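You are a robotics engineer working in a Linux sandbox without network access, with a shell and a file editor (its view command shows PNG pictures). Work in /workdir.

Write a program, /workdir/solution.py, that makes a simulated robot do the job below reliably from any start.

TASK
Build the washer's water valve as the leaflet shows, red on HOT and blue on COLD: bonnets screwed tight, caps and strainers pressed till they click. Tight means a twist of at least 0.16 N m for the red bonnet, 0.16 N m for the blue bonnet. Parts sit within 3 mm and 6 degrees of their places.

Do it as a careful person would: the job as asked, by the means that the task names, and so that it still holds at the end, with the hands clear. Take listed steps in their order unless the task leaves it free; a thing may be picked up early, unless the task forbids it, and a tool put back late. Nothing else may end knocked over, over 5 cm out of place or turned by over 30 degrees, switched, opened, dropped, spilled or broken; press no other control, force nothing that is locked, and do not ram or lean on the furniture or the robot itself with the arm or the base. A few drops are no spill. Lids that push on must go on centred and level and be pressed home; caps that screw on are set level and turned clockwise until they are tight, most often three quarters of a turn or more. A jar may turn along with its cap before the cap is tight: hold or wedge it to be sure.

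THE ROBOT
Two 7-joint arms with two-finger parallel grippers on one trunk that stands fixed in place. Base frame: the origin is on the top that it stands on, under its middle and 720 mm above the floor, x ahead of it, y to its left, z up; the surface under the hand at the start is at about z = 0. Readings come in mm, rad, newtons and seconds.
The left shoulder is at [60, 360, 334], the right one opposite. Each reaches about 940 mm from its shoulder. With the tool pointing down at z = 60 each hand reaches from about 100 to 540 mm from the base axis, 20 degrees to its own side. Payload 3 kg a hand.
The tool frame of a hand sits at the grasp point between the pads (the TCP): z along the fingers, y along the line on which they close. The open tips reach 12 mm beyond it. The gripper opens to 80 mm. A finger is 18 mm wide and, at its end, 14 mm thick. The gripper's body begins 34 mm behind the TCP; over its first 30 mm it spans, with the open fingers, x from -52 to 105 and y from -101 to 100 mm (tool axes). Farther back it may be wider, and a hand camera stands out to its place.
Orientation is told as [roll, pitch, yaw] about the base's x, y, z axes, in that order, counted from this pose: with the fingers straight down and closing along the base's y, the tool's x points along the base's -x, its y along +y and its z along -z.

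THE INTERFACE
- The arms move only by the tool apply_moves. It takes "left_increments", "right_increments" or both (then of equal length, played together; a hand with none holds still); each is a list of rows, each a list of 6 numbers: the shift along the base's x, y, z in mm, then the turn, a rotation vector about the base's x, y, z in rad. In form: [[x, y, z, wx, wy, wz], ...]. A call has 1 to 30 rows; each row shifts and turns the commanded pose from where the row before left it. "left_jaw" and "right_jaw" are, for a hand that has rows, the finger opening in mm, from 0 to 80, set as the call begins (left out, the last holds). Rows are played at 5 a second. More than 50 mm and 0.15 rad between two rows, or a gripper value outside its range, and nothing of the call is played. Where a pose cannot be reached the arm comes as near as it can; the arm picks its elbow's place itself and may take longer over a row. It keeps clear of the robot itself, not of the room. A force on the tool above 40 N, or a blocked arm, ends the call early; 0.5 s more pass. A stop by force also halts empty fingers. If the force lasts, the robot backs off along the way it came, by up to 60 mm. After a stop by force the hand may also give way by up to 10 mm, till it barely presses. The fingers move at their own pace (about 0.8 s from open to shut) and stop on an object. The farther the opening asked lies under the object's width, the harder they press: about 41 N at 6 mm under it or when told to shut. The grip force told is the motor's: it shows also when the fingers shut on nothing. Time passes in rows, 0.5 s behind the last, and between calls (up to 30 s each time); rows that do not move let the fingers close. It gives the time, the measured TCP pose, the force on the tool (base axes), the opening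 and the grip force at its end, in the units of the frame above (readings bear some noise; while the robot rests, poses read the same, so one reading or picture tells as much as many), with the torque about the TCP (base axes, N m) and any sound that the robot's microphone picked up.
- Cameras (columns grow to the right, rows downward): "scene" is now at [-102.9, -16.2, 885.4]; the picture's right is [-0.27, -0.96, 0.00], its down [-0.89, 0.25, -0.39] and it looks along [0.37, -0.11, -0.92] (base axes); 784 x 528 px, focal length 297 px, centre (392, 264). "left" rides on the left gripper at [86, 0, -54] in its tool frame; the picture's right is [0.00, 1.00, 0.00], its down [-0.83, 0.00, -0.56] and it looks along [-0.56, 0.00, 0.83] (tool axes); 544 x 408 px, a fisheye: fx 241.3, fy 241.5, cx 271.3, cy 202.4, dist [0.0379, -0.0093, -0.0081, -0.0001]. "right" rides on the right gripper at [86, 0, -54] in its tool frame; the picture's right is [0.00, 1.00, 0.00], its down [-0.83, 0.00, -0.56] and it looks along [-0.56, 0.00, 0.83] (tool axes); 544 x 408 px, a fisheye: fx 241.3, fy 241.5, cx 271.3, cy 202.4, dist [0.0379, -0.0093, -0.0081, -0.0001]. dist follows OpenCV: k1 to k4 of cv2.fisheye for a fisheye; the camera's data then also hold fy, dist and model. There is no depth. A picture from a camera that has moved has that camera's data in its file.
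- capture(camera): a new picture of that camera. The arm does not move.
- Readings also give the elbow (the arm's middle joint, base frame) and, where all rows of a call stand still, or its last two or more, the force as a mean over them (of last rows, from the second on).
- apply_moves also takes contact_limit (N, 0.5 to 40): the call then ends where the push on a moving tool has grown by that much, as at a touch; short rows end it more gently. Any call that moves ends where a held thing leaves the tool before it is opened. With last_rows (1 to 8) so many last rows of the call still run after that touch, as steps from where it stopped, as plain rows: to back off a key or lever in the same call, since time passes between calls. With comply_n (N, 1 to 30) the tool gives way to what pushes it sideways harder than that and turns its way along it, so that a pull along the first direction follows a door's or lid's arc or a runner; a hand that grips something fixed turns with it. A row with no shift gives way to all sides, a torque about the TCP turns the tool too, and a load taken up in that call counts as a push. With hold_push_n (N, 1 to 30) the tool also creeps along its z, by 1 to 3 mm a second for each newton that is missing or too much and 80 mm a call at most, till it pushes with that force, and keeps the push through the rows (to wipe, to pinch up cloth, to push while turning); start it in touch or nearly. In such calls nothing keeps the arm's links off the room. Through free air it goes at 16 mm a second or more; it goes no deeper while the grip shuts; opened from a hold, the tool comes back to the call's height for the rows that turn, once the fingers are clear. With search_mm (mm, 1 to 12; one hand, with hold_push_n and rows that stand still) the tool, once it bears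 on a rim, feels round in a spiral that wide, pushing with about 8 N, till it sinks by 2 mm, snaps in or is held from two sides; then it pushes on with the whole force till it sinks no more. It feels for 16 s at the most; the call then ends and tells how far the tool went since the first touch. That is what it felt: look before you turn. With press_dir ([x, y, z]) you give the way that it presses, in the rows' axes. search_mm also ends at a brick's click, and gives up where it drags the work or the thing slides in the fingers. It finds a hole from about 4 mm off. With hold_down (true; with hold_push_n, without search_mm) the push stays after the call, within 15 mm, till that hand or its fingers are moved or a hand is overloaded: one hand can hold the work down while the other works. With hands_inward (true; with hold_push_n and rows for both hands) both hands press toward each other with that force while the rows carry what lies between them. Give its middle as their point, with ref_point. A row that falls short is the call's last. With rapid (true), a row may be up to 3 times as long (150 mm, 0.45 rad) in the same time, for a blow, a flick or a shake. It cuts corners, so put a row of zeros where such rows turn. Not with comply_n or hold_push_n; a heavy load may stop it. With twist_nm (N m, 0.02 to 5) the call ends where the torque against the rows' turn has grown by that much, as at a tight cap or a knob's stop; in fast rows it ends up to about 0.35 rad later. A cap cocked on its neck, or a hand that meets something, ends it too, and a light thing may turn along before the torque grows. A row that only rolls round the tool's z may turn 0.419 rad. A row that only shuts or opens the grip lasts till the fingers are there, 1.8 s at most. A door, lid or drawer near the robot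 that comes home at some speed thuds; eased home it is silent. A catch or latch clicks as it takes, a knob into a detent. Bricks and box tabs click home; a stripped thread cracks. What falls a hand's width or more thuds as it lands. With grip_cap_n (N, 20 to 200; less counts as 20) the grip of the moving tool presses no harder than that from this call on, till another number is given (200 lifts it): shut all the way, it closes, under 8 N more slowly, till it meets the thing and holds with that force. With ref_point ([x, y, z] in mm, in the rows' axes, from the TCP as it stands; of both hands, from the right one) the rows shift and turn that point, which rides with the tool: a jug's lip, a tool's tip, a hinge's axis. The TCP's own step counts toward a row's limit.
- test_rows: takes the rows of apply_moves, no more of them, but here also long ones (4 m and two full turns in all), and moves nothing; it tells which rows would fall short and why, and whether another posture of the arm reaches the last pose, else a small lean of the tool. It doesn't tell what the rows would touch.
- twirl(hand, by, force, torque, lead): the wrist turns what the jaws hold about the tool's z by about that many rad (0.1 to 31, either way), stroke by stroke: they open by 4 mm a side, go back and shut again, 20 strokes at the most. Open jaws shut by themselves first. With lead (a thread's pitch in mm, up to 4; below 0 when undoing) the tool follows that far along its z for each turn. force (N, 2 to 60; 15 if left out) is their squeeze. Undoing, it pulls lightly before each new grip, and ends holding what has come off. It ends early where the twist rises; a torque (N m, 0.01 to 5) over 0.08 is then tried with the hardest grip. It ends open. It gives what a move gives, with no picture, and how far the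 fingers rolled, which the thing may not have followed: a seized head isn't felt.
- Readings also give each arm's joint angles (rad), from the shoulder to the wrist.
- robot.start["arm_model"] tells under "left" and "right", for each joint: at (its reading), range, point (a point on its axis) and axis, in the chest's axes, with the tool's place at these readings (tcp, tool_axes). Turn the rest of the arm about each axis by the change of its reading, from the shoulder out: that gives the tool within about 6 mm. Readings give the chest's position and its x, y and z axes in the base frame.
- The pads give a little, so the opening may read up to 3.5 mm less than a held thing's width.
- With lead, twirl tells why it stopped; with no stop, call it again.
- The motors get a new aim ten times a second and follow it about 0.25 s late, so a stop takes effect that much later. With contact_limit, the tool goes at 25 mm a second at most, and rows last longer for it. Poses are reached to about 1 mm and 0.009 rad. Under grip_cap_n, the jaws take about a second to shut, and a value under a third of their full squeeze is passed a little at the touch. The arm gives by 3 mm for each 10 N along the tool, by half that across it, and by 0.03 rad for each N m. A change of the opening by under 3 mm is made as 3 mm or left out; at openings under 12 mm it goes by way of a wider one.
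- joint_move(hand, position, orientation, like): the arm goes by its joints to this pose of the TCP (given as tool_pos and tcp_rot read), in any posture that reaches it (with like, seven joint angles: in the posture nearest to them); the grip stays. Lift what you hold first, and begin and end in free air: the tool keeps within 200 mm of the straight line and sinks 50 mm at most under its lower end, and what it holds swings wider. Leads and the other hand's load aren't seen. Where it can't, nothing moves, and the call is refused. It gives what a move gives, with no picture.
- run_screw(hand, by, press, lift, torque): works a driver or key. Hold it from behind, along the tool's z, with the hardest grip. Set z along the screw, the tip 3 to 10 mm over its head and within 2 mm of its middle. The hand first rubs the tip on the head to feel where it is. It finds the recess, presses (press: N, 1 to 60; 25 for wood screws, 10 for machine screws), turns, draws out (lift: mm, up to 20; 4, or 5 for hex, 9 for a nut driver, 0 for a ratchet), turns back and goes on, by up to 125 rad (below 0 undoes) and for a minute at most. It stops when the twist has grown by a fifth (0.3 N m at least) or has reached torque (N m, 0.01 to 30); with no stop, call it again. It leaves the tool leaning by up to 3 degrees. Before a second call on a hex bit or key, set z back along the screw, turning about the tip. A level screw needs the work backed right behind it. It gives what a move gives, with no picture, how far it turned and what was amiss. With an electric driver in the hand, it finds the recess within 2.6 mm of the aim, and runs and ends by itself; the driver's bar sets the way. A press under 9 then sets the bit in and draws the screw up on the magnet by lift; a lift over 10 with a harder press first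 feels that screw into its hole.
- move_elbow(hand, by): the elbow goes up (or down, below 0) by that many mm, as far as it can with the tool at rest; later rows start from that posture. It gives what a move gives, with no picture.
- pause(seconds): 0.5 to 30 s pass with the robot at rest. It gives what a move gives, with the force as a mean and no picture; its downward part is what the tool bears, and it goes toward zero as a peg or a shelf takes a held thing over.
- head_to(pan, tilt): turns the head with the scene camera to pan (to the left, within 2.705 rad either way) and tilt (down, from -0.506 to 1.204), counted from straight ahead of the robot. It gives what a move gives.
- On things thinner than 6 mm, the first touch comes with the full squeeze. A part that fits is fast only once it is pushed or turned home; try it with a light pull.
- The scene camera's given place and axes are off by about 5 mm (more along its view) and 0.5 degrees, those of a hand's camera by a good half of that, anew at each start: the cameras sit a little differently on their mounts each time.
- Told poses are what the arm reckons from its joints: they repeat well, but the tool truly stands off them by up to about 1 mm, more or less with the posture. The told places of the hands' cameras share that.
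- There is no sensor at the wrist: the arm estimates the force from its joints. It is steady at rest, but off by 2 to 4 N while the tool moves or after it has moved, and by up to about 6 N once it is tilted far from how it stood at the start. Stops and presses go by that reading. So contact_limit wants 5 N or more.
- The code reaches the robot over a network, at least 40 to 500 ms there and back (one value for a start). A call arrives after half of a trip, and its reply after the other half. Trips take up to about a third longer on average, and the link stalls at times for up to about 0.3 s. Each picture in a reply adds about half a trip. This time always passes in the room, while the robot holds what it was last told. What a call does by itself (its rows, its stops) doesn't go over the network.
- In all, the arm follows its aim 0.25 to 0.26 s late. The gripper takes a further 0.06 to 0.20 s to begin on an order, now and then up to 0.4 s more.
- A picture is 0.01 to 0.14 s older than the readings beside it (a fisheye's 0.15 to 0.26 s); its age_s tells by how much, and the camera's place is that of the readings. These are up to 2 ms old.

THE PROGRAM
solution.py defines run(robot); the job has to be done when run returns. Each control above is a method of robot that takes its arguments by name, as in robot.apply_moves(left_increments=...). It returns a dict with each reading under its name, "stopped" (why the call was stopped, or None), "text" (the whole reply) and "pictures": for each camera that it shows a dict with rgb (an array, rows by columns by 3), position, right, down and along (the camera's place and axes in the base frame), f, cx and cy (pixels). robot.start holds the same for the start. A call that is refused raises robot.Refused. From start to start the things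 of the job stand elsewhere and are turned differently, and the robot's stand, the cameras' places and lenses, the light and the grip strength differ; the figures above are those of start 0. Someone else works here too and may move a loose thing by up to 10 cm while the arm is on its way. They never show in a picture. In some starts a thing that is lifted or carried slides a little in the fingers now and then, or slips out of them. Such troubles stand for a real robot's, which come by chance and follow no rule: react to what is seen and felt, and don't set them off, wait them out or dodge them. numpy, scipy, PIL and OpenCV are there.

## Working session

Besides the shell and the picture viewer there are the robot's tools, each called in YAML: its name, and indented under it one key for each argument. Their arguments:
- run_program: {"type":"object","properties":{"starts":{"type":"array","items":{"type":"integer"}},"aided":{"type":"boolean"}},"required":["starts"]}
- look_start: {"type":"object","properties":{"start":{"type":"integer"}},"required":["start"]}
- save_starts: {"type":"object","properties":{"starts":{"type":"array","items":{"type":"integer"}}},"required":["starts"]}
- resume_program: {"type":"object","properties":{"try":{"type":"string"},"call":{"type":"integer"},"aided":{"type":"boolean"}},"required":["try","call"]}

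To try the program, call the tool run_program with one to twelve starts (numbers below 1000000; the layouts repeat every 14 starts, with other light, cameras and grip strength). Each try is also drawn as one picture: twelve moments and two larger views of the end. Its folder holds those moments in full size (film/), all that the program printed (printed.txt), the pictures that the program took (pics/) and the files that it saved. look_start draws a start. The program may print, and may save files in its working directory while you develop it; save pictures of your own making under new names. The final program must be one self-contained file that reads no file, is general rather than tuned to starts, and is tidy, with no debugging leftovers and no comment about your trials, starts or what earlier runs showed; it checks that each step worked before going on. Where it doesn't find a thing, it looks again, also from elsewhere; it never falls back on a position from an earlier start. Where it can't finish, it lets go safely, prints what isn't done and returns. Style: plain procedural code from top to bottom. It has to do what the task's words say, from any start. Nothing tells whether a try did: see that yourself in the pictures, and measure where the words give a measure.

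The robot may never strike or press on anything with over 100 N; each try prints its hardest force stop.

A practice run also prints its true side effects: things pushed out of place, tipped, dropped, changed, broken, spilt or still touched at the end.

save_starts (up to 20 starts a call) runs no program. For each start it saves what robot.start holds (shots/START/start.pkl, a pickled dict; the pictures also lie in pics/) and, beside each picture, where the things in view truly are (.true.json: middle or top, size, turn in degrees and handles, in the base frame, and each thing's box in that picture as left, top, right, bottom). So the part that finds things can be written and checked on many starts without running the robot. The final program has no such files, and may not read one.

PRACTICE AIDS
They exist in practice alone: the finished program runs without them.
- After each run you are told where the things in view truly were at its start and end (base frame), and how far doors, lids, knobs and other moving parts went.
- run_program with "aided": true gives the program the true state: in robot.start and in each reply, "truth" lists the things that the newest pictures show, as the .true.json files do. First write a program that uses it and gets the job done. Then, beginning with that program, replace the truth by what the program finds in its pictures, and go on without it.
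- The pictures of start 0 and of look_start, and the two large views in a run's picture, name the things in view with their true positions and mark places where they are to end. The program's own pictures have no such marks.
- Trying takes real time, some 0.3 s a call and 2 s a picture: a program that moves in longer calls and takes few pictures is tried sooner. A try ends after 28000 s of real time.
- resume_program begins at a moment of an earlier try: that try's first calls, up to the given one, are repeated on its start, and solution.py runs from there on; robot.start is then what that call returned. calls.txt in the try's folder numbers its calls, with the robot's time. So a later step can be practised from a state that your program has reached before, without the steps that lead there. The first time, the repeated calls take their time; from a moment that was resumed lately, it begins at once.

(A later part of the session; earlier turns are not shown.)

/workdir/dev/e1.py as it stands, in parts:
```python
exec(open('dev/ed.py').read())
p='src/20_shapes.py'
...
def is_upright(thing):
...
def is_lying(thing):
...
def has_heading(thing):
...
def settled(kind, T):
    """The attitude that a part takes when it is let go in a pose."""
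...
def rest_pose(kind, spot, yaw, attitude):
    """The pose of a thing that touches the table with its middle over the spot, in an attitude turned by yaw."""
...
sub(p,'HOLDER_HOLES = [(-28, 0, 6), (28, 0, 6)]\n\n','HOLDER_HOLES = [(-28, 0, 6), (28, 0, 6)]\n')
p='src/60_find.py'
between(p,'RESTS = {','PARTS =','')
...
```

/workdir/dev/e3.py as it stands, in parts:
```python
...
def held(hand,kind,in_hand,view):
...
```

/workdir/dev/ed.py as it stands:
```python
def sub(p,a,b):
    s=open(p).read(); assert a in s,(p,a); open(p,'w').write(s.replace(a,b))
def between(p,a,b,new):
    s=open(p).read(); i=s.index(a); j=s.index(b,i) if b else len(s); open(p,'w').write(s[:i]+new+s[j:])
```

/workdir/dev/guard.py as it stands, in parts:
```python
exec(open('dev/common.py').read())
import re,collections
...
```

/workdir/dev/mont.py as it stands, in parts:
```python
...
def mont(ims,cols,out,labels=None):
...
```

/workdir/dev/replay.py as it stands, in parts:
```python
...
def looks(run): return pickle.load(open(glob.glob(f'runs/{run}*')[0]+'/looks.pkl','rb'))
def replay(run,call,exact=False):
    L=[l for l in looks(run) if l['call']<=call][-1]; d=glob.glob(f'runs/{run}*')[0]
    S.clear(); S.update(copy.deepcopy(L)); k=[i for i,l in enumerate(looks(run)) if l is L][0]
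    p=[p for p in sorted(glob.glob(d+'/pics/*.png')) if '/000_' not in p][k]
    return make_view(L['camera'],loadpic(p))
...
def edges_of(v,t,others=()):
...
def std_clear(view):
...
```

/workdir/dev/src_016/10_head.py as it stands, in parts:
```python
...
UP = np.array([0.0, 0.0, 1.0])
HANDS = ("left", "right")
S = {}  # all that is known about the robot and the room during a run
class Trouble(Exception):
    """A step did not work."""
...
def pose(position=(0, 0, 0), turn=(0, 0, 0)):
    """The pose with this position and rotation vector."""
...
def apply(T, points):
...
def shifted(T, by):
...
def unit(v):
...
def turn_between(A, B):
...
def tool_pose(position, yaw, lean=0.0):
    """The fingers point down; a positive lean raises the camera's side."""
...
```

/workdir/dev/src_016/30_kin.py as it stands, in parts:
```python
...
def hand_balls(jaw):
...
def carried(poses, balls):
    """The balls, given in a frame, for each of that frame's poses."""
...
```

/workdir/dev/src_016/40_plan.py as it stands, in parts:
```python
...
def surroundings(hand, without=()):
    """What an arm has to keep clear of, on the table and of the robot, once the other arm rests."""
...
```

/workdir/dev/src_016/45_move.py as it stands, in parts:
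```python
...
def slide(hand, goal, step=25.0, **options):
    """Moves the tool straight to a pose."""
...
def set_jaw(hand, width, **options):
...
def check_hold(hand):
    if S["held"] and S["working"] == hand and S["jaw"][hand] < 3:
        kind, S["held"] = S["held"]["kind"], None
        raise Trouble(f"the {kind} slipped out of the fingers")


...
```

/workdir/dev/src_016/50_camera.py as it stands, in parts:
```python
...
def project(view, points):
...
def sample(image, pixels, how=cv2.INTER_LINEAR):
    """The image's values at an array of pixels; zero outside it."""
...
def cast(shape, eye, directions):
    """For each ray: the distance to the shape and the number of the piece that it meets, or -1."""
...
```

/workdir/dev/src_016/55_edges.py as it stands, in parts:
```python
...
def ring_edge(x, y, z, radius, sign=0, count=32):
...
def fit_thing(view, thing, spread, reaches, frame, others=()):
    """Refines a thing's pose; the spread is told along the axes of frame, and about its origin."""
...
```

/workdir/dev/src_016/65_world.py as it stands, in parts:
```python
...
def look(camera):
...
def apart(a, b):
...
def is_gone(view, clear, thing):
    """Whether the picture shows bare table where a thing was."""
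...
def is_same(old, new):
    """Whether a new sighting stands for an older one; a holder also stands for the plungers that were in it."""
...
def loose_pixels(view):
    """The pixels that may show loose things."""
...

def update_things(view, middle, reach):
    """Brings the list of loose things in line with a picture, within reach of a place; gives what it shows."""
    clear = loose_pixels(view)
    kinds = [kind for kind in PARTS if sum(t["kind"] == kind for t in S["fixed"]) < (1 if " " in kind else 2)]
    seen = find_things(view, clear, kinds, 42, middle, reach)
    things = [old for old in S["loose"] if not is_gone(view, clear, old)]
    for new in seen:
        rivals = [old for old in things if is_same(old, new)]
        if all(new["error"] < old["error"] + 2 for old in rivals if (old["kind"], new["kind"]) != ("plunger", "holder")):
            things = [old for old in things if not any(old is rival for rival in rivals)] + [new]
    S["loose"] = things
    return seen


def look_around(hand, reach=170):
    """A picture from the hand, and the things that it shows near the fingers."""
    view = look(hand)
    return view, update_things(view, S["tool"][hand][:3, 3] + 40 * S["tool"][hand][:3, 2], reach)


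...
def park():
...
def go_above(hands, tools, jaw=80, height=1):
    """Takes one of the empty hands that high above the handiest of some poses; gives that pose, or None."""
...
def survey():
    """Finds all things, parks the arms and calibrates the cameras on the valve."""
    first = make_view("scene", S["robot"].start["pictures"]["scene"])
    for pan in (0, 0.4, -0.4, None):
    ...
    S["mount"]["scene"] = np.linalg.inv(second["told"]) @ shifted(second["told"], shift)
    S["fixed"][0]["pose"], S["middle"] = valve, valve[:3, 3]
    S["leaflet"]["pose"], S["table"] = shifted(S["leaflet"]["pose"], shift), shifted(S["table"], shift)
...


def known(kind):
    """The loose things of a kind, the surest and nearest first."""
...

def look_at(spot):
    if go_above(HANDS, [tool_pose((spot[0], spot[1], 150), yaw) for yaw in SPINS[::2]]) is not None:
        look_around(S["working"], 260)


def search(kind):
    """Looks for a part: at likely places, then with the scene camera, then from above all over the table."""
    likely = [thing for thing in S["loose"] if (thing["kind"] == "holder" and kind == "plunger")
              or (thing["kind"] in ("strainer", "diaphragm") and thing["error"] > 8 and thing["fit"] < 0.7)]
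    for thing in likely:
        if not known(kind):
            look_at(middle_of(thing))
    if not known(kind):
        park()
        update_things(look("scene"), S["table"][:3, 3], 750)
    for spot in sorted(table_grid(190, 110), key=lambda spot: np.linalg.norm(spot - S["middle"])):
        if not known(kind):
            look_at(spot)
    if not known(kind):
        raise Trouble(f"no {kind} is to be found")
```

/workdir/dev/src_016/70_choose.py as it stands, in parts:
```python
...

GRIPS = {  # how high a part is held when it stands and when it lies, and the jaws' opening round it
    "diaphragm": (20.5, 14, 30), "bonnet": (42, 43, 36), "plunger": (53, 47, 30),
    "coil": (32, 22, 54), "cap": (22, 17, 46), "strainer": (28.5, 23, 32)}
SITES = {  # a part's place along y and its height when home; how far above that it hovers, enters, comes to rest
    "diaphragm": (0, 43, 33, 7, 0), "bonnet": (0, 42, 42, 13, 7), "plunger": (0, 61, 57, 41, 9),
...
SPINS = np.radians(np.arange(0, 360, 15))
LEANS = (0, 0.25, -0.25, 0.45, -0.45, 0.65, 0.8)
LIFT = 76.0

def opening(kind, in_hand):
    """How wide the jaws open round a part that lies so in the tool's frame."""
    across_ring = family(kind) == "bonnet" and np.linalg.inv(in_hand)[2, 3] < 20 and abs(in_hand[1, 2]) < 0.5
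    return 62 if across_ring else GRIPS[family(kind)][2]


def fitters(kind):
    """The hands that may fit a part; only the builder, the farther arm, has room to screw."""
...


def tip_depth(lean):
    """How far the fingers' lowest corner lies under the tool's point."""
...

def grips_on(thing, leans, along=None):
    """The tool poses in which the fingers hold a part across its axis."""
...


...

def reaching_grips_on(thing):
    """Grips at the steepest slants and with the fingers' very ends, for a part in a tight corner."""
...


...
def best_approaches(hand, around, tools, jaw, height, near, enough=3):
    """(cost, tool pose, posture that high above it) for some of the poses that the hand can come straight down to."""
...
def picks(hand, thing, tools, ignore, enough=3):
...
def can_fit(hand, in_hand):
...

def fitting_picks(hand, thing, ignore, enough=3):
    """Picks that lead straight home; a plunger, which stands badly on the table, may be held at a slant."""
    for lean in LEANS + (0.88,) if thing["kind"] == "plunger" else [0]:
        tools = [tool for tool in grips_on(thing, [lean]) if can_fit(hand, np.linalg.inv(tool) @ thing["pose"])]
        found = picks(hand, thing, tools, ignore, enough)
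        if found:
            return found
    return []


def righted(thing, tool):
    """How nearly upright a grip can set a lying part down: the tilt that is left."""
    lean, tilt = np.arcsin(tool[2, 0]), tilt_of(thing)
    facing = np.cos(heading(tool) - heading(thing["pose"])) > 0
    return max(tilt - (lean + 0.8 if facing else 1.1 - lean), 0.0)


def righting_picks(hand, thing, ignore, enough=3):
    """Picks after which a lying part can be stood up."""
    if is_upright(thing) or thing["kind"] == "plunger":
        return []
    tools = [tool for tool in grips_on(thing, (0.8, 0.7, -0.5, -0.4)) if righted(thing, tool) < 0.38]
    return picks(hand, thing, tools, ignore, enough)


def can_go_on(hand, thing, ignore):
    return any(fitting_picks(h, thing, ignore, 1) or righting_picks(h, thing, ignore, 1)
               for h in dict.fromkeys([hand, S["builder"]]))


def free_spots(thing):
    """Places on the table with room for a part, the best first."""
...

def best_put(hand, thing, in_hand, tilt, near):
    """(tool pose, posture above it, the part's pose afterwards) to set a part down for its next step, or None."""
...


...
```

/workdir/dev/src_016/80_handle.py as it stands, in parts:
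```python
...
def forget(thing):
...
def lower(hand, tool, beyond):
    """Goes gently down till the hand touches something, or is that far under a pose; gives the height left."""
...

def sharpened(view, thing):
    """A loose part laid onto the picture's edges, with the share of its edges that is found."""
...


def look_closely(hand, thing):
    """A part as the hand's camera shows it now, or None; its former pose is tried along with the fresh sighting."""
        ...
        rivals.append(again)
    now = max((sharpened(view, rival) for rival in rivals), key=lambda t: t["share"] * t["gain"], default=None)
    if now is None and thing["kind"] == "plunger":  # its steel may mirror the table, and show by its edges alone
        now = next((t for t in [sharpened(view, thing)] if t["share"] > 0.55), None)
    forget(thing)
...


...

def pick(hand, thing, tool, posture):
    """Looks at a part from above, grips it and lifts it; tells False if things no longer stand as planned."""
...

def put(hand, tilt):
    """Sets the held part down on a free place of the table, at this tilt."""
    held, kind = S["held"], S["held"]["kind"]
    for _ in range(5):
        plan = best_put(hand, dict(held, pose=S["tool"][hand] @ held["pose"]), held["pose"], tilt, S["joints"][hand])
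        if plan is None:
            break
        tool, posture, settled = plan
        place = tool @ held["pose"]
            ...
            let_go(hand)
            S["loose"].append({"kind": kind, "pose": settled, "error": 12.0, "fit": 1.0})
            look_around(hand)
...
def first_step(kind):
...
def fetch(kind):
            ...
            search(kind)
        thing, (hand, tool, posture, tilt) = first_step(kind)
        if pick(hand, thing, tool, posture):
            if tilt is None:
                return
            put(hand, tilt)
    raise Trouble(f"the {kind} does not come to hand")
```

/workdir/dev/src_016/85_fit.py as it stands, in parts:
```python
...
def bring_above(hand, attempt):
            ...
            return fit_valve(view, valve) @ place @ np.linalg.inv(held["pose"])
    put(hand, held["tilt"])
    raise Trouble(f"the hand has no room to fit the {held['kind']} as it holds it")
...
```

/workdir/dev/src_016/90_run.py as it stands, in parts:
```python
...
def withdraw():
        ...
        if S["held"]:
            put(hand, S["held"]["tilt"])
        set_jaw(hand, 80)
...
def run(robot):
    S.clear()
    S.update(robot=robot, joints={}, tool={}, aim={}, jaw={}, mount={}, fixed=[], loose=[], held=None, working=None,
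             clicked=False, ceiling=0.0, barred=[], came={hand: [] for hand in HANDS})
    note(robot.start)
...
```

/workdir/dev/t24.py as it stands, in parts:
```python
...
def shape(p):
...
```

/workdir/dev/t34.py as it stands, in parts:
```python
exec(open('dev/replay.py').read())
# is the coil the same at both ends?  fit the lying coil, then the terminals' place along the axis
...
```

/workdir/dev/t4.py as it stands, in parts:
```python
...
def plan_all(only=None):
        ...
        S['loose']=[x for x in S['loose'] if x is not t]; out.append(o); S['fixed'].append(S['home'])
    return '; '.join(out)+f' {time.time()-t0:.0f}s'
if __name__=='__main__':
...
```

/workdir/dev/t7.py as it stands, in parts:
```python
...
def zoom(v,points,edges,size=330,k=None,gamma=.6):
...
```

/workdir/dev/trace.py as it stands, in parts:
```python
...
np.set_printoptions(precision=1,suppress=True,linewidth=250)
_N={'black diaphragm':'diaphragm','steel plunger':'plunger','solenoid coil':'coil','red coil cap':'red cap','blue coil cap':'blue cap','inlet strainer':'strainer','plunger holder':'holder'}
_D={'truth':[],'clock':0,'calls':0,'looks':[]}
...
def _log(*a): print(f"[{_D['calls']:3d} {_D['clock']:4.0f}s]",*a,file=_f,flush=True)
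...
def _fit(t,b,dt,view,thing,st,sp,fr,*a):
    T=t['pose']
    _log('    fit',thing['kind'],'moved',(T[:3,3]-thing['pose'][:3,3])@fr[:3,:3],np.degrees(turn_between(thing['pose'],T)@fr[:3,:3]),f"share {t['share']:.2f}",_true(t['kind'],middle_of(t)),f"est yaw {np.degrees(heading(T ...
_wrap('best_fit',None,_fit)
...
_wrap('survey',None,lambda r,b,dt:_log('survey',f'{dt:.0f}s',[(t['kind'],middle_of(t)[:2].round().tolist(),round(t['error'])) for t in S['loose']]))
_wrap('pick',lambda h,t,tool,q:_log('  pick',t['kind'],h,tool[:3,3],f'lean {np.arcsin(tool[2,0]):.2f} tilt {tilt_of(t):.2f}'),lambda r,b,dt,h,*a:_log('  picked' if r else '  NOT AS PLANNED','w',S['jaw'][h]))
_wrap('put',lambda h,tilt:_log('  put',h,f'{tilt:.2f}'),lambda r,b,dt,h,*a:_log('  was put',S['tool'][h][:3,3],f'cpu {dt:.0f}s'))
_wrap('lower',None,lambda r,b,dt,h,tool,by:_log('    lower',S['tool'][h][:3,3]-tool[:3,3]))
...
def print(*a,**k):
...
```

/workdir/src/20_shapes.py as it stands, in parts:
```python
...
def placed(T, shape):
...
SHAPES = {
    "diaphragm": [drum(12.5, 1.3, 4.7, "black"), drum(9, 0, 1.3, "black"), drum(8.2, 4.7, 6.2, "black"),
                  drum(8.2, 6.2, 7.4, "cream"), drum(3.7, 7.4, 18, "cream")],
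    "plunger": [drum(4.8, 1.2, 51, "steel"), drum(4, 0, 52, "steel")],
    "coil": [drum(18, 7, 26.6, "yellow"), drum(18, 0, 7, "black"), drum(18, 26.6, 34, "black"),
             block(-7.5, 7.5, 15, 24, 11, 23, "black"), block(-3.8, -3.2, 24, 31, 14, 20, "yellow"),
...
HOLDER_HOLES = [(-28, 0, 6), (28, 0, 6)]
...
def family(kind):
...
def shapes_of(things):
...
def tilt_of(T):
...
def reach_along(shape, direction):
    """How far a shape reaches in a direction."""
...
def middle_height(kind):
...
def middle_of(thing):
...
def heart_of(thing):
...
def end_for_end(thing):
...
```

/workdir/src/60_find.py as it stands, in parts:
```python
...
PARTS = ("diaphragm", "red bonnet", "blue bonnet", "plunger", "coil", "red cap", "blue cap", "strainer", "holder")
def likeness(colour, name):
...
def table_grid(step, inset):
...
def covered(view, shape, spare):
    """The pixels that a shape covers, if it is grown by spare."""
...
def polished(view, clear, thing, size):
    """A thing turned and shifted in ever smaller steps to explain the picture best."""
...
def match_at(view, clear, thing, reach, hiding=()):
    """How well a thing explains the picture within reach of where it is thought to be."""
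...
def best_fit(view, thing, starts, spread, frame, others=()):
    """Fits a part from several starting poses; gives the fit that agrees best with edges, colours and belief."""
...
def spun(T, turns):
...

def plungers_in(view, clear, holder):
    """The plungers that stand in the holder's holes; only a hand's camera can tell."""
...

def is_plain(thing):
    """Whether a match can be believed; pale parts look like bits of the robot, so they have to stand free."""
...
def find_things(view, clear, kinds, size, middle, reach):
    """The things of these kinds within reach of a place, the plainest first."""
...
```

View /workdir/a.png

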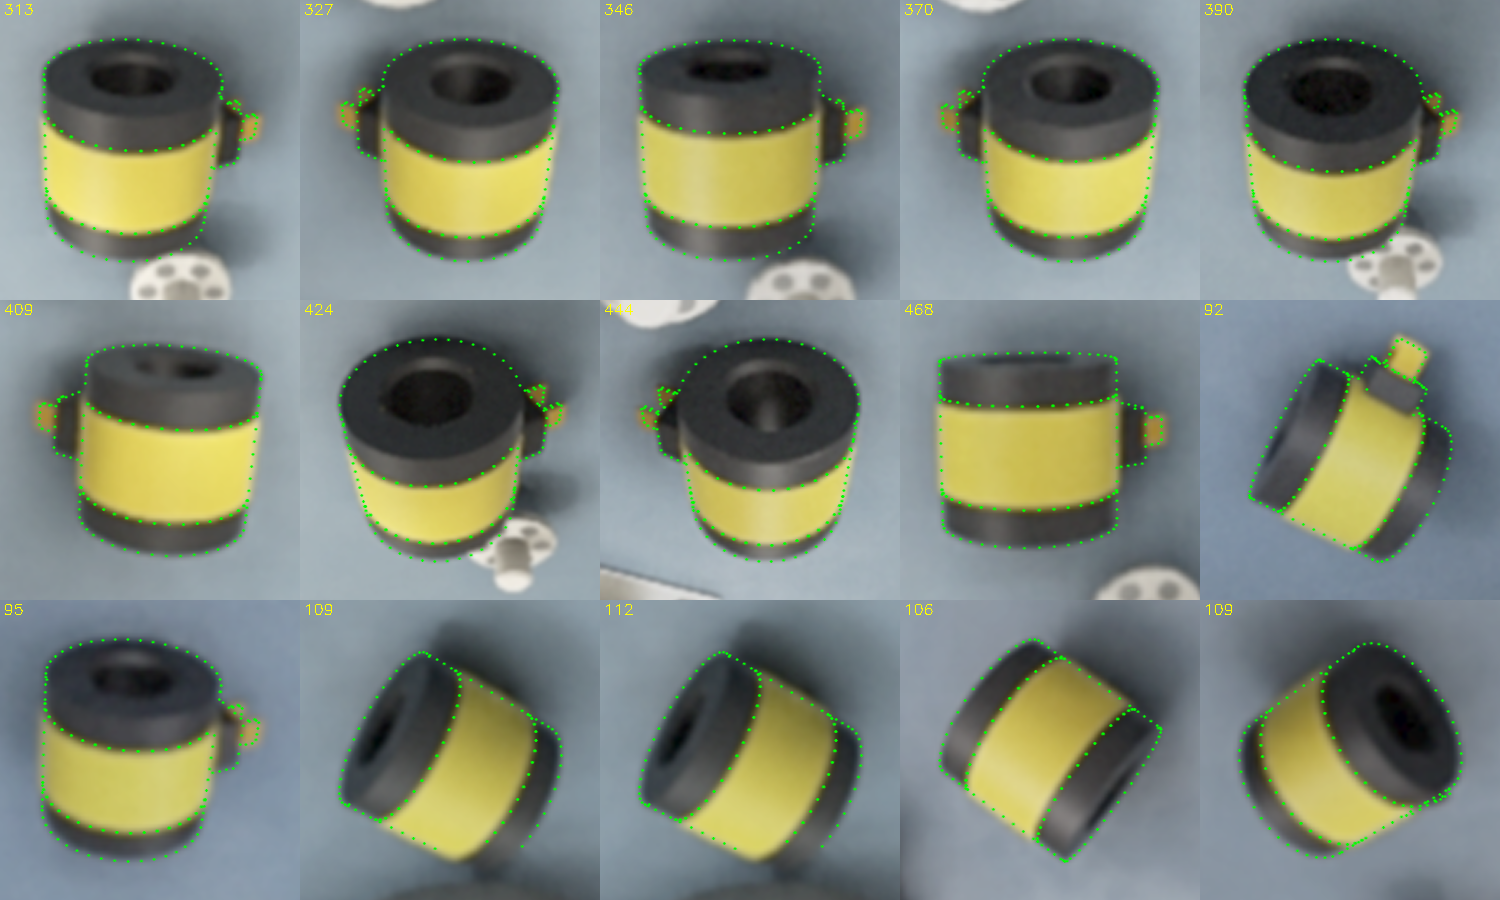

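```bash
cd /workdir; cat > dev/e2.py <<'E'
exec(open('dev/ed.py').read())
p='src/70_choose.py'
between(p,'GRIPS = {','SITES = {','''GRIPS = {  # how far along its axis a part is held standing and lying, how deep the fingers reach, and their openings
    "diaphragm": (20.5, 10, 12, 30, 46), "bonnet": (42, 43, 12, 36, 62), "plunger": (53, 47, 2.5, 30, 72),
    "coil": (32, 36, 6, 54, 54), "cap": (22, 20, 12, 46, 46), "strainer": (28.5, 31.5, 12, 32, 32)}
''')
between(p,'def opening','def fitters','''def opening(kind, in_hand):
    """How wide the jaws open round a part that lies so in the tool's frame: wider across its foot, or end to end."""
    at_foot, endwise = np.linalg.inv(in_hand)[2, 3] < 18, abs(in_hand[1, 2]) > 0.5
    return GRIPS[family(kind)][4 if at_foot != endwise else 3]


''')
between(p,'def grips_on','def reaching_grips_on','''def grips_on(thing, leans, along=None, yaws=(0, np.pi)):
    """The tool poses in which the fingers hold a part across its axis."""
    T, (standing, lying, depth, _, _) = thing["pose"], GRIPS[family(thing["kind"])]
    if is_lying(thing):
        x, y, z = apply(T, (0, 0, along or lying))
        return [tool_pose((x, y, max(z - depth, 2.5) + tip_depth(lean)), np.arctan2(T[1, 2], T[0, 2]) + yaw, lean)
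                for lean in leans for yaw in yaws]
    T = T if is_upright(thing) else end_for_end(thing)
    yaws = SPINS[np.abs(np.sin(SPINS)) > 0.8] if thing["kind"] == "coil" else SPINS
    return [T @ tool_pose((0, 0, standing - 12 + tip_depth(lean)), yaw, lean) for lean in leans for yaw in yaws]


def spare_grips_on(thing):
    """Groups of further grips for a lying part: a bonnet by its ring, a plunger end to end."""
    if is_lying(thing) and thing["kind"] == "plunger":
        return [[tool @ pose((side, 0, 0)) for tool in grips_on(thing, LEANS[:1], 26, (np.pi / 2, -np.pi / 2))
                 for side in (0, 8.5, -8.5)]]
    if is_lying(thing) and family(thing["kind"]) == "bonnet":
        pinch = pose((-22, 0, 9), (0, np.pi / 2, 0))
        return [[T for lean in (0, 0.35, -0.35, 0.6, -0.6)
                 for T in spun(thing["pose"] @ pose(turn=lean * UP) @ pinch, (np.pi / 2, -np.pi / 2))],
                grips_on(thing, LEANS, 9)]
    return []


''')
between(p,'def fitting_picks','def can_go_on','''def fitting_picks(hand, thing, ignore, enough=3):
    """Picks that lead straight home; a plunger, which stands badly on the table, may be held at a slant."""
    is_aslant = abs(np.sin(2 * tilt_of(thing["pose"]))) > 0.2
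    for lean in () if is_aslant else LEANS + (0.88,) if thing["kind"] == "plunger" else [0]:
        tools = [tool for tool in grips_on(thing, [lean]) if can_fit(hand, np.linalg.inv(tool) @ thing["pose"])]
        found = picks(hand, thing, tools, ignore, enough)
        if found:
            return found
    return []


def righted(thing, tool):
    """The most upright attitude in which the hand, by leaning, can set a part down after this grip."""
    in_hand = np.linalg.inv(tool) @ thing["pose"]
    tools = [tool_pose((0, 0, 0), 0, lean) for lean in np.linspace(-0.8, 1.1, 20)]
    balls = carried(np.array(tools), hand_balls(0))
    return min((T @ in_hand for T, lowest in zip(tools, (balls[..., 2] - balls[..., 3]).min(1))
                if lowest + reach_along(placed(T @ in_hand, SHAPES[thing["kind"]]), -UP) > 1.2 or T is tools[8]),
               key=tilt_of)


def righting_picks(hand, thing, ignore, enough=3):
    """Picks after which a lying part can be stood up, or one on its head be laid down."""
    if is_upright(thing) or thing["kind"] == "plunger":
        return []
    most = (1.1 if thing["kind"] == "diaphragm" else 0.38) if is_lying(thing) else 2.0
    tools = [tool for tool in grips_on(thing, (0.8, 0.7, -0.5, -0.4)) if tilt_of(righted(thing, tool)) < most]
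    return picks(hand, thing, tools, ignore, enough)


''')
between(p,'def best_put',None,'''def best_put(hand, thing, in_hand, attitude, near):
    """(tool pose, posture above it, the part afterwards) to set a part down for its next step, or None."""
    kind, around, jaw = thing["kind"], surroundings(hand, [thing]), opening(thing["kind"], in_hand)
    best, least = None, np.inf
    for rank, spot in enumerate(free_spots(thing)[:100]):
        if least < 1.2 + 0.04 * rank:
            break
        after = {"kind": kind, "pose": rest_pose(kind, spot, 0, settled(kind, attitude))}
        if not has_heading(after) and not can_go_on(hand, after, [thing]):
            continue
        tools = [rest_pose(kind, spot, yaw, attitude) @ np.linalg.inv(in_hand) for yaw in SPINS]
        for cost, tool, posture in best_approaches(hand, around, tools, jaw, LIFT, near, 8 if is_lying(after) else 4):
            after = {"kind": kind, "pose": rest_pose(kind, spot, 0, settled(kind, tool @ in_hand))}
            if cost + 0.02 * rank < least and can_go_on(hand, after, [thing]):
                best, least = (tool, posture, after), cost + 0.02 * rank
    return best


def next_step(thing):
    """(hand, tool pose, posture above it, attitude in which to set the part down or None to fit it), or None."""
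    hands = sorted(HANDS, key=lambda hand: hand != S["builder"])
    for hand in hands:
        for _, tool, posture in fitting_picks(hand, thing, [thing]):
            return hand, tool, posture, None
        for _, tool, posture in righting_picks(hand, thing, [thing]):
            if best_put(hand, thing, np.linalg.inv(tool) @ thing["pose"], righted(thing, tool), posture):
                return hand, tool, posture, righted(thing, tool)
    attitude = settled(thing["kind"], thing["pose"])
    for tools in [grips_on(thing, LEANS[:3]), grips_on(thing, LEANS[3:]), *spare_grips_on(thing),
                  reaching_grips_on(thing)]:
        for hand in hands:
            for _, tool, posture in picks(hand, thing, tools, [thing]):
                if best_put(hand, thing, np.linalg.inv(tool) @ thing["pose"], attitude, posture):
                    return hand, tool, posture, attitude
    return None


''')
p='src/80_handle.py'
between(p,'def look_closely','def pick(','''def is_hollow(view, cap):
    """Whether a standing cap shows its dark bore."""
    top = middle_of(cap) + middle_height(cap["kind"]) * UP
    bore, rim = (sample(view["colour"][..., 0], project(view, ring_edge(*top, r)[:, :3])).mean() for r in (4, 10.4))
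    return bore < rim - 0.3


def look_closely(hand, thing):
    """A part as the hand's camera shows it now, or None; its former pose is tried along with the fresh sighting."""
    view, seen = look_around(hand)
    kind = thing["kind"]
    rivals = [new for new in seen if new["kind"] == kind and apart(new, thing) < 45]
    again = polished(view, loose_pixels(view), thing, 42)
    if is_plain(again) and kind != "plunger":
        rivals.append(again)
    now = max((sharpened(view, rival) for rival in rivals), key=lambda t: t["share"] * t["gain"], default=None)
    if now is None and kind == "plunger":  # its steel may mirror the table, and show by its edges alone
        now = next((t for t in [sharpened(view, thing)] if t["share"] > 0.6), None)
    forget(thing)
    if now is None:
        S["lost at"] = middle_of(thing)
        return None
    if family(kind) == "cap" and not is_lying(now) and is_hollow(view, now) == is_upright(now):
        now["pose"] = end_for_end(now)
    axis = now["pose"][:3, 2]
    if kind != "coil" and axis @ thing["pose"][:3, 2] > 0.9:  # a round part is taken to have kept its spin
        now["pose"] = now["pose"] @ pose(turn=(turn_between(now["pose"], thing["pose"]) @ axis) * UP)
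    S["loose"] = [old for old in S["loose"] if not is_same(old, now)] + [now]
    return now


def grip(hand, thing, tool):
    """Comes straight down on a part and shuts the fingers on it; for a lying plunger they go down to the ground."""
    kind, jaw = thing["kind"], opening(thing["kind"], np.linalg.inv(tool) @ thing["pose"])
    set_jaw(hand, jaw)
    slide(hand, shifted(tool, 45 * UP))
    slide(hand, tool, contact_limit=8)
    arrived = miss(hand, tool) < 3
    if arrived and kind == "plunger" and is_lying(thing):
        tool = shifted(tool, lower(hand, tool, 4) * UP)
    if arrived:
        set_jaw(hand, 0)
    if not 14 < jaw - S["jaw"][hand] < 27:
        set_jaw(hand, jaw)
        S["barred"].append((hand, tool))
        S["lost at"] = middle_of(thing)
        raise Trouble(f"the fingers do not feel the {kind} where it was seen" if arrived
                      else f"the hand is stopped on its way down to the {kind}")
    forget(thing)
    S["held"] = {"kind": kind, "pose": np.linalg.inv(tool) @ thing["pose"], "attitude": settled(kind, thing["pose"])}


''')
sub(p,'''def put(hand, tilt):
    """Sets the held part down on a free place of the table, at this tilt."""''','''def put(hand, attitude):
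    """Sets the held part down on a free place of the table."""''')
sub(p,'''        plan = best_put(hand, dict(held, pose=S["tool"][hand] @ held["pose"]), held["pose"], tilt, S["joints"][hand])
''','''        thing = dict(held, pose=S["tool"][hand] @ held["pose"])
        plan = best_put(hand, thing, held["pose"], attitude, S["joints"][hand])
''')
sub(p,'tool, posture, settled = plan','tool, posture, after = plan')
sub(p,'''{"kind": kind, "pose": settled, "error": 12.0, "fit": 1.0}''','dict(after, error=12.0, fit=1.0)')
sub(p,'''(hand, tool, posture, tilt) = first_step(kind)''','(hand, tool, posture, attitude) = first_step(kind)')
sub(p,'''            if tilt is None:
                return
            put(hand, tilt)''','''            if attitude is None:
                return
            put(hand, attitude)''')
sub('src/85_fit.py','held["tilt"]','held["attitude"]'); sub('src/90_run.py','["held"]["tilt"]','["held"]["attitude"]')
sub('src/90_run.py','''    S.update(robot=robot, joints={}, tool={}, aim={}, jaw={}, mount={}, fixed=[], loose=[], held=None, working=None,
             clicked=False, ceiling=0.0, barred=[], came={hand: [] for hand in HANDS})''','''    S.update(robot=robot, joints={}, tool={}, aim={}, jaw={}, mount={}, fixed=[], loose=[], held=None, working=None,
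             clicked=False, ceiling=0.0, barred=[], fell={}, came={hand: [] for hand in HANDS})''')
sub('src/45_move.py','''        kind, S["held"] = S["held"]["kind"], None
''','''        kind, S["held"] = S["held"]["kind"], None
        S["fell"][kind] = S["lost at"] = S["tool"][hand][:3, 3] * (1, 1, 0)
''')
p='src/65_world.py'
between(p,'def update_things','def look_around','''def keep_ends(new, rivals):
    """A lying part whose ends look alike is taken to point as it did, or else away from where it fell."""
    if new["kind"] in S["fell"] and family(new["kind"]) in ("plunger", "coil", "cap") and is_lying(new):
        ways = [old["pose"][:3, 2] for old in rivals if old["kind"] == new["kind"] and is_lying(old)]
        if (ways + [middle_of(new) - S["fell"][new["kind"]]])[0][:2] @ new["pose"][:2, 2] < 0:
            new["pose"] = end_for_end(new)


def update_things(view, middle, reach):
    """Brings the list of loose things in line with a picture, within reach of a place; gives what it shows."""
    clear = loose_pixels(view)
    kinds = [kind for kind in PARTS if sum(t["kind"] == kind for t in S["fixed"]) < (1 if " " in kind else 2)]
    seen = find_things(view, clear, kinds, 42, middle, reach)
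    things = [old for old in S["loose"] if not is_gone(view, clear, old)]
    for new in seen:
        rivals = [old for old in things if is_same(old, new)]
        keep_ends(new, rivals)
        if all(new["error"] < old["error"] + 2 for old in rivals if (old["kind"], new["kind"]) != ("plunger", "holder")):
            things = [old for old in things if not any(old is rival for rival in rivals)] + [new]
    S["loose"] = things
    return seen


''')
between(p,'def look_at(spot)',None,'''def look_at(spot):
    """Looks at a place from above, each time from another side."""
    tool = go_above(HANDS, [tool_pose((spot[0], spot[1], 150), yaw) for yaw in SPINS[::2]])
    if tool is not None:
        S["barred"] += [(S["working"], T) for T in spun(tool, (-0.5, 0, 0.5))]
        look_around(S["working"], 260)


def search(kind):
    """Looks for a part: at likely places, then with the scene camera, then from above all over the table."""
    likely = [middle_of(thing) for thing in S["loose"] if (thing["kind"] == "holder" and kind == "plunger")
              or (thing["kind"] in ("strainer", "diaphragm") and thing["error"] > 8 and thing["fit"] < 0.7)]
    for spot in [S["lost at"]] * 2 * (kind in S["fell"]) + likely:
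        if not known(kind):
            look_at(spot)
    if not known(kind):
        park()
        update_things(look("scene"), S["table"][:3, 3], 750)
    for spot in sorted(table_grid(190, 110), key=lambda spot: np.linalg.norm(spot - S["lost at"])):
        if not known(kind):
            look_at(spot)
    if not known(kind):
        raise Trouble(f"no {kind} is to be found")


''')
sub(p,'''S["fixed"][0]["pose"], S["middle"] = valve, valve[:3, 3]''','''S["fixed"][0]["pose"], S["middle"], S["lost at"] = valve, valve[:3, 3], valve[:3, 3]''')
p='src/60_find.py'
between(p,'def plungers_in','def is_plain','''def fallen_plunger(view, clear, holder):
    """The best match for a plunger that lies on or by the holder, leans on it, or sticks in a hole at a slant."""
    x, y, yaw = (a.ravel() for a in np.meshgrid(np.arange(-102, 103, 3), np.arange(-66, 67, 3), np.arange(0, 6.28, 0.14)))
    level = np.stack([np.cos(yaw), np.sin(yaw), 0 * yaw], 1)
    run, _ = cast(SHAPES["holder"], np.stack([x, y, 1 + 0 * x], 1), level)
    on_top, in_hole = (np.abs(x) < 55) & (np.abs(y) < 20), (np.hypot(np.abs(x) - 28, y) < 2) & (x % 2 == y % 2)
    slope = np.select([in_hole, run < 47], [1.1, np.arctan2(22, run)], 0)
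    feet = np.stack([x, y, np.select([in_hole, on_top], [16, 26.8], 4.8 * np.cos(slope))], 1)
    axes = level * np.cos(slope)[:, None] + np.sin(slope)[:, None] * UP
    points = feet[:, None] + axes[:, None] * np.linspace(1, 51, 6)[:, None]
    eye = apply(np.linalg.inv(holder["pose"]), view["pose"][:3, 3])
    free = cast(SHAPES["holder"], eye, unit(points - eye))[0] > np.linalg.norm(points - eye, axis=2)
    steel = cv2.GaussianBlur(clear * likeness(view["colour"], "steel"), (0, 0), 3)
    pixels = project(view, apply(holder["pose"], points)).round().astype(int).clip(0, np.array(steel.shape[::-1]) - 1)
    k = (free * steel[pixels[..., 1], pixels[..., 0]]).sum(1).argmax()
    T = holder["pose"] @ pose(feet[k], yaw[k] * UP) @ pose(turn=(0, np.pi / 2 - slope[k], 0))
    return {"kind": "plunger", "pose": T}


def plungers_at(view, clear, holder):
    """The plungers that stand in the holder's holes, or have fallen by it; only a hand's camera can tell."""
    if view["camera"] not in HANDS:
        return []
    holder["pose"], _ = fit_thing(view, holder, [3, 3, 0.1, 1e-3, 1e-3, 0.06], (5, 3, 2), holder["pose"])
    plungers = [{"kind": "plunger", "pose": holder["pose"] @ pose(hole)} for hole in HOLDER_HOLES]
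    found = [dict(match_at(view, clear, plunger, 4, [holder]), **plunger) for plunger in plungers]
    found = [plunger for plunger in found if plunger["fit"] > 0.15 and plunger["seen"] > 0.5]
    if "plunger" in S["fell"]:
        found = [plunger for plunger in found if sharpened(view, plunger, [holder])["share"] > 0.6]
        for _ in range(2 - len(found)):
            clear = clear & ~covered(view, shapes_of(found), 3)
            plunger = match_at(view, clear, fallen_plunger(view, clear, holder), 3, [holder])
            found += [plunger] * (plunger["fit"] > 0.35 and plunger["seen"] > 0.5)
    return found


''')
sub(p,'plungers_in(view','plungers_at(view')
sub(p,'''def fallen_plunger''','''def sharpened(view, thing, others):
    """A loose part laid onto the picture's edges, with the share of its edges that is found."""
    spread = [2, 2, 0.2, 1e-3, 1e-3, 0.08 if has_heading(thing) else 1e-3]
    others = [t for t in others if t["kind"] != thing["kind"] or apart(t, thing) > 30]
    turns = (0, -0.1, 0.1, -0.2, 0.2) if thing["kind"] == "coil" and is_upright(thing) else [0]
    return best_fit(view, thing, spun(thing["pose"], turns), spread, pose(heart_of(thing)), others)


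def fallen_plunger''')
p='src/80_handle.py'
between(p,'def sharpened','def is_hollow','')
sub(p,'''    now = max((sharpened(view, rival) for rival in rivals), key=lambda t: t["share"] * t["gain"], default=None)''','''    others = S["fixed"] + S["loose"]
    now = max((sharpened(view, rival, others) for rival in rivals), key=lambda t: t["share"] * t["gain"], default=None)''')
sub(p,'sharpened(view, thing)]','sharpened(view, thing, others)]')
p='dev/trace.py'
sub(p,'np.degrees(tilt_of(t))',"np.degrees(tilt_of(T))"); sub(p,'tilt {tilt_of(t):.2f}','tilt {tilt_of(t["pose"]):.2f}'); sub(p,"lambda h,tilt:_log('  put',h,f'{tilt:.2f}')","lambda h,T:_log('  put',h,f'{tilt_of(T):.2f}')")
sub('dev/replay.py',"S.update(copy.deepcopy(L));","S.update(fell={}); S.update(copy.deepcopy(L));")
sub('dev/common.py',"barred=[],","barred=[],fell={},")
E
python dev/e2.py; cat > dev/t35.py <<'E'
exec(open('dev/replay.py').read())
# plunger detection on all looks near a holder
ims=[];lab=[]; import time
for run in sorted(os.path.basename(d) for d in glob.glob('runs/017*'))+['016_start288']:
  n=0
  for L in looks(run):
    if L['camera']=='scene' or 'lost' in L or not L['mount'].get('scene') is not None: continue
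    H=[t for t in L['truth'] if 'holder' in t['name']]; P=[t for t in L['truth'] if t['name']=='steel plunger']
    if not H or L['held'] or np.linalg.norm((L['tool'][L['camera']][:3,3]-H[0]['centre'])[:2])>110: continue
    if run[2]=='6' and not 225<L['call']<330: continue
    v=replay(run,L['call']); S['fell']={'plunger':np.zeros(3)}; t0=time.time()
    F=[f for f in find_things(v,std_clear(v),PARTS,42,np.array(H[0]['centre'],float),150) if f['kind']=='plunger']
    out=[]
    for f in F:
        g=sharpened(v,f,S['fixed']+[t for t in S['loose'] if t['kind']=='holder'])
        t=min(P,key=lambda t:np.linalg.norm(middle_of(g)-t['centre'])); d=middle_of(g)-t['centre']; ax=g['pose'][:3,2]
        dy=(np.degrees(np.arctan2(ax[1],ax[0]))-t['yaw'])%180-90 if t['tilt'] else 0
        out.append(f"[t{np.degrees(tilt_of(g['pose'])):.0f}/{t['tilt']} z{t['centre'][2]:.0f} d{np.linalg.norm(d):.0f} y{dy:.0f} f{f['fit']:.2f} s{g['share']:.2f}]")
    miss=[(t['centre'][2],t['tilt']) for t in P if not any(np.linalg.norm(middle_of(f)-t['centre'])<20 for f in F) and np.linalg.norm(np.array(t['centre'])-H[0]['centre'])<140]
    print(run[-3:],L['call'],f'{time.time()-t0:.0f}s',*out,'MISS'*bool(miss),*miss)
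E
python dev/t35.py
```

```text
420 36 5s [t0/0 z32 d2 y0 f0.38 s0.83] [t0/0 z32 d2 y0 f0.42 s0.81] 
420 39 6s [t0/0 z32 d1 y0 f0.41 s0.84] [t0/0 z32 d1 y0 f0.42 s0.80] Traceback (most recent call last):
  File "/workdir/dev/t35.py", line 12, in <module>
    F=[f for f in find_things(v,std_clear(v),PARTS,42,np.array(H[0]['centre'],float),150) if f['kind']=='plunger']
                  ~~~~~~~~~~~^^^^^^^^^^^^^^^^^^^^^^^^^^^^^^^^^^^^^^^^^^^^^^^^^^^^^^^^^^^^
  File "<string>", line 1141, in find_things
  File "<string>", line 1117, in plungers_at
TypeError: can't multiply sequence by non-int of type 'numpy.bool'
```

```bash
cd /workdir; cat > dev/e3.py <<'E'
exec(open('dev/ed.py').read())
p='src/60_find.py'
sub(p,'''    x, y, yaw = (a.ravel() for a in np.meshgrid(np.arange(-102, 103, 3), np.arange(-66, 67, 3), np.arange(0, 6.28, 0.14)))
''','''    x, y, yaw = (a.ravel() for a in np.mgrid[-104:105:4, -68:69:4, 0:6.2:np.pi / 20])
''')
sub(p,'(np.hypot(np.abs(x) - 28, y) < 2) & (x % 2 == y % 2)','(np.abs(x) == 28) & (y == 0)')
sub(p,'''            found += [plunger] * (plunger["fit"] > 0.35 and plunger["seen"] > 0.5)
''','''            if plunger["fit"] < 0.35 or plunger["seen"] < 0.5:
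                break
            found.append(plunger)
''')
E
python dev/e3.py; python dev/t35.py
```

```text
420 36 6s [t0/0 z32 d2 y0 f0.38 s0.83] [t0/0 z32 d2 y0 f0.42 s0.81] 
420 39 6s [t0/0 z32 d1 y0 f0.41 s0.84] [t0/0 z32 d1 y0 f0.42 s0.80] 
420 51 7s [t0/0 z32 d1 y0 f0.41 s0.74] [t90/90 z5 d5 y4 f0.60 s0.43] 
420 54 6s [t0/0 z32 d2 y0 f0.31 s0.81] [t90/90 z5 d3 y-1 f0.62 s0.45] 
420 57 5s [t0/0 z32 d2 y0 f0.38 s0.78] [t90/90 z5 d2 y-5 f0.64 s0.58] 
420 68 5s [t0/0 z32 d2 y0 f0.40 s0.75] [t90/90 z5 d1 y-4 f0.65 s0.60] 
420 71 5s [t0/0 z32 d1 y0 f0.37 s0.74] [t90/90 z5 d4 y-1 f0.60 s0.40] 
421 43 6s [t0/0 z32 d1 y0 f0.32 s0.86] [t0/0 z32 d0 y0 f0.34 s0.86] 
421 46 8s [t0/0 z32 d0 y0 f0.34 s0.84] [t0/0 z32 d0 y0 f0.32 s0.89] 
421 58 7s [t0/0 z32 d0 y0 f0.36 s0.81] [t90/90 z5 d4 y-6 f0.68 s0.50] 
421 61 4s [t0/0 z32 d1 y0 f0.41 s0.80] [t90/90 z5 d4 y-5 f0.69 s0.58] 
421 64 4s [t0/0 z32 d1 y0 f0.35 s0.75] [t90/90 z5 d5 y-5 f0.71 s0.56] 
421 76 3s [t90/90 z5 d4 y-7 f0.68 s0.65] MISS (27.0, 90)
421 79 5s [t90/90 z5 d4 y-3 f0.65 s0.56] MISS (27.0, 90)
422 37 1s [t0/0 z32 d1 y0 f0.31 s0.72] [t0/0 z32 d1 y0 f0.29 s0.75] 
422 40 1s [t0/0 z32 d0 y0 f0.22 s0.77] [t0/0 z32 d1 y0 f0.37 s0.81] 
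422 52 1s [t0/0 z32 d1 y0 f0.22 s0.79] [t90/90 z5 d2 y-2 f0.53 s0.59] 
422 55 2s [t0/0 z32 d1 y0 f0.49 s0.78] [t90/90 z5 d3 y-2 f0.53 s0.47] 
422 58 3s [t0/0 z32 d0 y0 f0.27 s0.92] [t64/90 z5 d13 y16 f0.57 s0.54] 
422 70 3s [t64/90 z5 d13 y17 f0.49 s0.58] [t90/90 z27 d1 y-0 f0.53 s0.80] 
422 73 3s [t90/90 z27 d3 y2 f0.72 s0.53] [t90/90 z5 d4 y-4 f0.47 s0.63] 
423 39 3s [t0/0 z32 d1 y0 f0.40 s0.81] [t0/0 z32 d0 y0 f0.41 s0.78] 
423 42 3s [t0/0 z32 d1 y0 f0.34 s0.75] [t0/0 z32 d1 y0 f0.37 s0.81] 
423 54 3s [t0/0 z32 d1 y0 f0.38 s0.83] [t90/90 z5 d1 y-4 f0.56 s0.57] 
423 57 3s [t0/0 z32 d0 y0 f0.39 s0.78] [t90/90 z5 d3 y-4 f0.59 s0.60] 
423 60 3s [t0/0 z32 d3 y0 f0.34 s0.67] [t90/90 z5 d2 y5 f0.56 s0.57] 
423 72 3s [t90/90 z5 d2 y-5 f0.52 s0.61] MISS (39.0, 27)
423 75 3s [t39/27 z39 d24 y-34 f0.79 s0.62] [t90/27 z39 d127 y-70 f0.71 s0.50] [t90/90 z5 d4 y-4 f0.78 s0.50] MISS (39.0, 27)
423 130 3s MISS (5.0, 90) (39.0, 27)
423 142 3s MISS (5.0, 90) (39.0, 27)
423 145 3s [t49/27 z39 d43 y87 f0.87 s0.50] [t90/90 z5 d4 y-5 f0.64 s0.45] MISS (39.0, 27)
425 34 3s [t0/0 z32 d1 y0 f0.40 s0.80] [t0/0 z32 d1 y0 f0.44 s0.86] 
425 37 4s [t0/0 z32 d1 y0 f0.45 s0.85] [t0/0 z32 d2 y0 f0.36 s0.81] 
425 49 4s [t0/0 z32 d2 y0 f0.49 s0.79] [t27/90 z27 d24 y89 f0.75 s0.69] MISS (27.0, 90)
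425 52 4s [t0/0 z32 d1 y0 f0.38 s0.84] MISS (27.0, 90)
425 55 3s [t0/0 z32 d1 y0 f0.35 s0.86] MISS (27.0, 90)
425 67 4s [t90/90 z5 d10 y-3 f0.65 s0.53] [t90/90 z5 d1 y-0 f0.67 s0.62] 
425 70 4s [t90/90 z5 d8 y-4 f0.78 s0.49] MISS (5.0, 90)
425 117 3s [t90/90 z5 d4 y-2 f0.89 s0.60] [t64/90 z5 d82 y50 f0.91 s0.84] MISS (5.0, 90)
425 129 3s [t65/90 z5 d80 y67 f0.92 s0.86] [t64/90 z5 d19 y83 f0.74 s0.59] MISS (5.0, 90)
425 132 4s [t90/90 z5 d8 y-2 f0.85 s0.58] [t65/90 z5 d78 y59 f0.36 s0.49] MISS (5.0, 90)
425 139 4s [t90/90 z5 d10 y4 f0.44 s0.42] [t90/90 z5 d1 y-0 f0.69 s0.91] 
425 151 1s [t90/90 z5 d0 y0 f0.49 s0.44] MISS (5.0, 90)
425 154 2s [t90/90 z5 d9 y1 f0.73 s0.62] [t90/90 z5 d3 y-1 f0.64 s0.50] 
426 47 2s [t0/0 z32 d1 y0 f0.33 s0.86] [t0/0 z32 d0 y0 f0.31 s0.69] 
426 50 2s [t0/0 z32 d1 y0 f0.36 s0.83] [t0/0 z32 d0 y0 f0.27 s0.77] 
426 62 2s [t0/0 z32 d1 y0 f0.31 s0.89] [t0/0 z32 d1 y0 f0.24 s0.78] 
426 65 1s [t0/0 z32 d1 y0 f0.31 s0.81] [t0/0 z32 d1 y0 f0.27 s0.80] 
427 41 1s [t0/0 z32 d0 y0 f0.32 s0.81] [t0/0 z32 d1 y0 f0.36 s0.74] 
427 44 1s [t0/0 z32 d0 y0 f0.34 s0.76] [t0/0 z32 d0 y0 f0.33 s0.83] 
427 56 2s [t0/0 z32 d1 y0 f0.39 s0.82] 
427 59 2s [t0/0 z32 d0 y0 f0.39 s0.94] [t90/0 z32 d154 y0 f0.32 s0.00] 
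427 62 2s [t0/0 z32 d1 y0 f0.38 s0.64] 
427 181 2s [t64/9 z32 d62 y57 f0.81 s0.62] MISS (32.0, 9)
427 193 3s [t62/9 z32 d54 y68 f0.86 s0.54] MISS (32.0, 9)
427 198 3s [t65/9 z32 d47 y31 f0.75 s0.44] MISS (32.0, 9)
429 61 2s [t0/0 z32 d2 y0 f0.25 s0.80] [t0/0 z32 d0 y0 f0.39 s0.83] 
429 64 2s [t0/0 z32 d2 y0 f0.32 s0.79] [t0/0 z32 d1 y0 f0.34 s0.80] 
429 76 2s [t0/0 z32 d2 y0 f0.30 s0.75] [t34/120 z16 d18 y21 f0.54 s0.63] 
429 79 2s [t0/0 z32 d1 y0 f0.39 s0.92] [t34/120 z16 d18 y-51 f0.76 s0.56] 
429 82 2s [t0/0 z32 d2 y0 f0.34 s0.75] [t59/120 z16 d6 y-44 f0.40 s0.62] 
429 94 2s [t59/120 z16 d6 y-43 f0.43 s0.57] [t27/90 z27 d15 y-39 f0.58 s0.56] 
429 97 2s MISS (16.0, 120) (27.0, 90)
430 41 3s [t0/0 z32 d1 y0 f0.30 s0.83] [t0/0 z32 d2 y0 f0.38 s0.80] 
430 44 3s [t0/0 z32 d1 y0 f0.31 s0.66] [t0/0 z32 d1 y0 f0.35 s0.86] 
430 56 4s [t0/0 z32 d1 y0 f0.30 s0.78] [t90/90 z5 d2 y-2 f0.74 s0.58] 
430 59 4s [t0/0 z32 d1 y0 f0.23 s0.82] [t90/90 z5 d1 y-2 f0.68 s0.66] 
430 62 3s [t0/0 z32 d1 y0 f0.30 s0.78] [t90/90 z5 d2 y-4 f0.69 s0.57] 
430 74 3s [t90/90 z5 d3 y-5 f0.70 s0.50] [t90/90 z5 d2 y-4 f0.38 s0.60] 
430 77 3s [t90/90 z5 d1 y-0 f0.70 s0.79] [t90/90 z5 d2 y-1 f0.50 s0.59] 
430 117 3s [t90/90 z5 d1 y-6 f0.52 s0.55] [t90/90 z5 d3 y12 f0.43 s0.46] 
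430 129 4s [t90/90 z5 d1 y-6 f0.60 s0.62] [t90/90 z5 d9 y-2 f0.50 s0.49] 
288 231 3s [t0/0 z32 d1 y0 f0.43 s0.76] [t27/90 z27 d23 y47 f0.48 s0.23] MISS (27.0, 90)
288 237 3s [t0/0 z32 d0 y0 f0.45 s0.81] [t90/90 z27 d9 y-1 f0.50 s0.52] 
288 256 4s [t90/90 z27 d1 y1 f0.67 s0.67] 
288 267 3s [t90/90 z27 d4 y-1 f0.57 s0.44] 
288 276 2s [t90/90 z27 d5 y0 f0.52 s0.38] 
288 282 3s [t90/90 z27 d5 y4 f0.41 s0.63] 
288 291 3s [t90/90 z27 d5 y3 f0.39 s0.49] 
288 297 3s [t90/90 z27 d4 y-3 f0.44 s0.67] 
288 300 3s [t90/90 z27 d4 y-2 f0.38 s0.70] 
288 312 4s [t90/90 z27 d2 y-0 f0.69 s0.58] 
288 315 4s [t90/90 z27 d0 y1 f0.68 s0.66] 
288 327 4s [t90/90 z27 d2 y1 f0.68 s0.73] 
```

```bash
cd /workdir; cat > dev/t36.py <<'E'
exec(open('dev/replay.py').read())
ims=[];lab=[]
for a in sys.argv[1:]:
    s,c=a.split(':'); run=('016' if s=='288' else '017')+'_start'+s
    v=replay(run,int(c)); S['fell']={'plunger':np.zeros(3)}
    P=[t for t in S['truth'] if t['name']=='steel plunger' and t['tilt']]; H=[t for t in S['truth'] if 'holder' in t['name']]
    F=[f for f in find_things(v,std_clear(v),PARTS,42,np.array(H[0]['centre'],float),150) if f['kind']=='plunger']
    for t in P:
        E=[]
        for f in F:
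            g=sharpened(v,f,S['fixed']+[t for t in S['loose'] if t['kind']=='holder']); E+=[(edges_of(v,f),(0,0,255)),(edges_of(v,g),(0,255,0))]
        pts=np.array(t['centre'],float)+np.array([(x,y,0) for x in(-22,22) for y in (-22,22)])
        ims.append(zoom(v,pts,E,320,gamma=.9)); lab.append(a)
mont(ims,5,'a.png',lab)
E
python dev/t36.py 420:51 420:71 421:61 421:76 422:58 425:49 425:55 425:67 425:139 429:79 429:97 430:74 288:237 288:276 423:75
```

```text
(no output)
```

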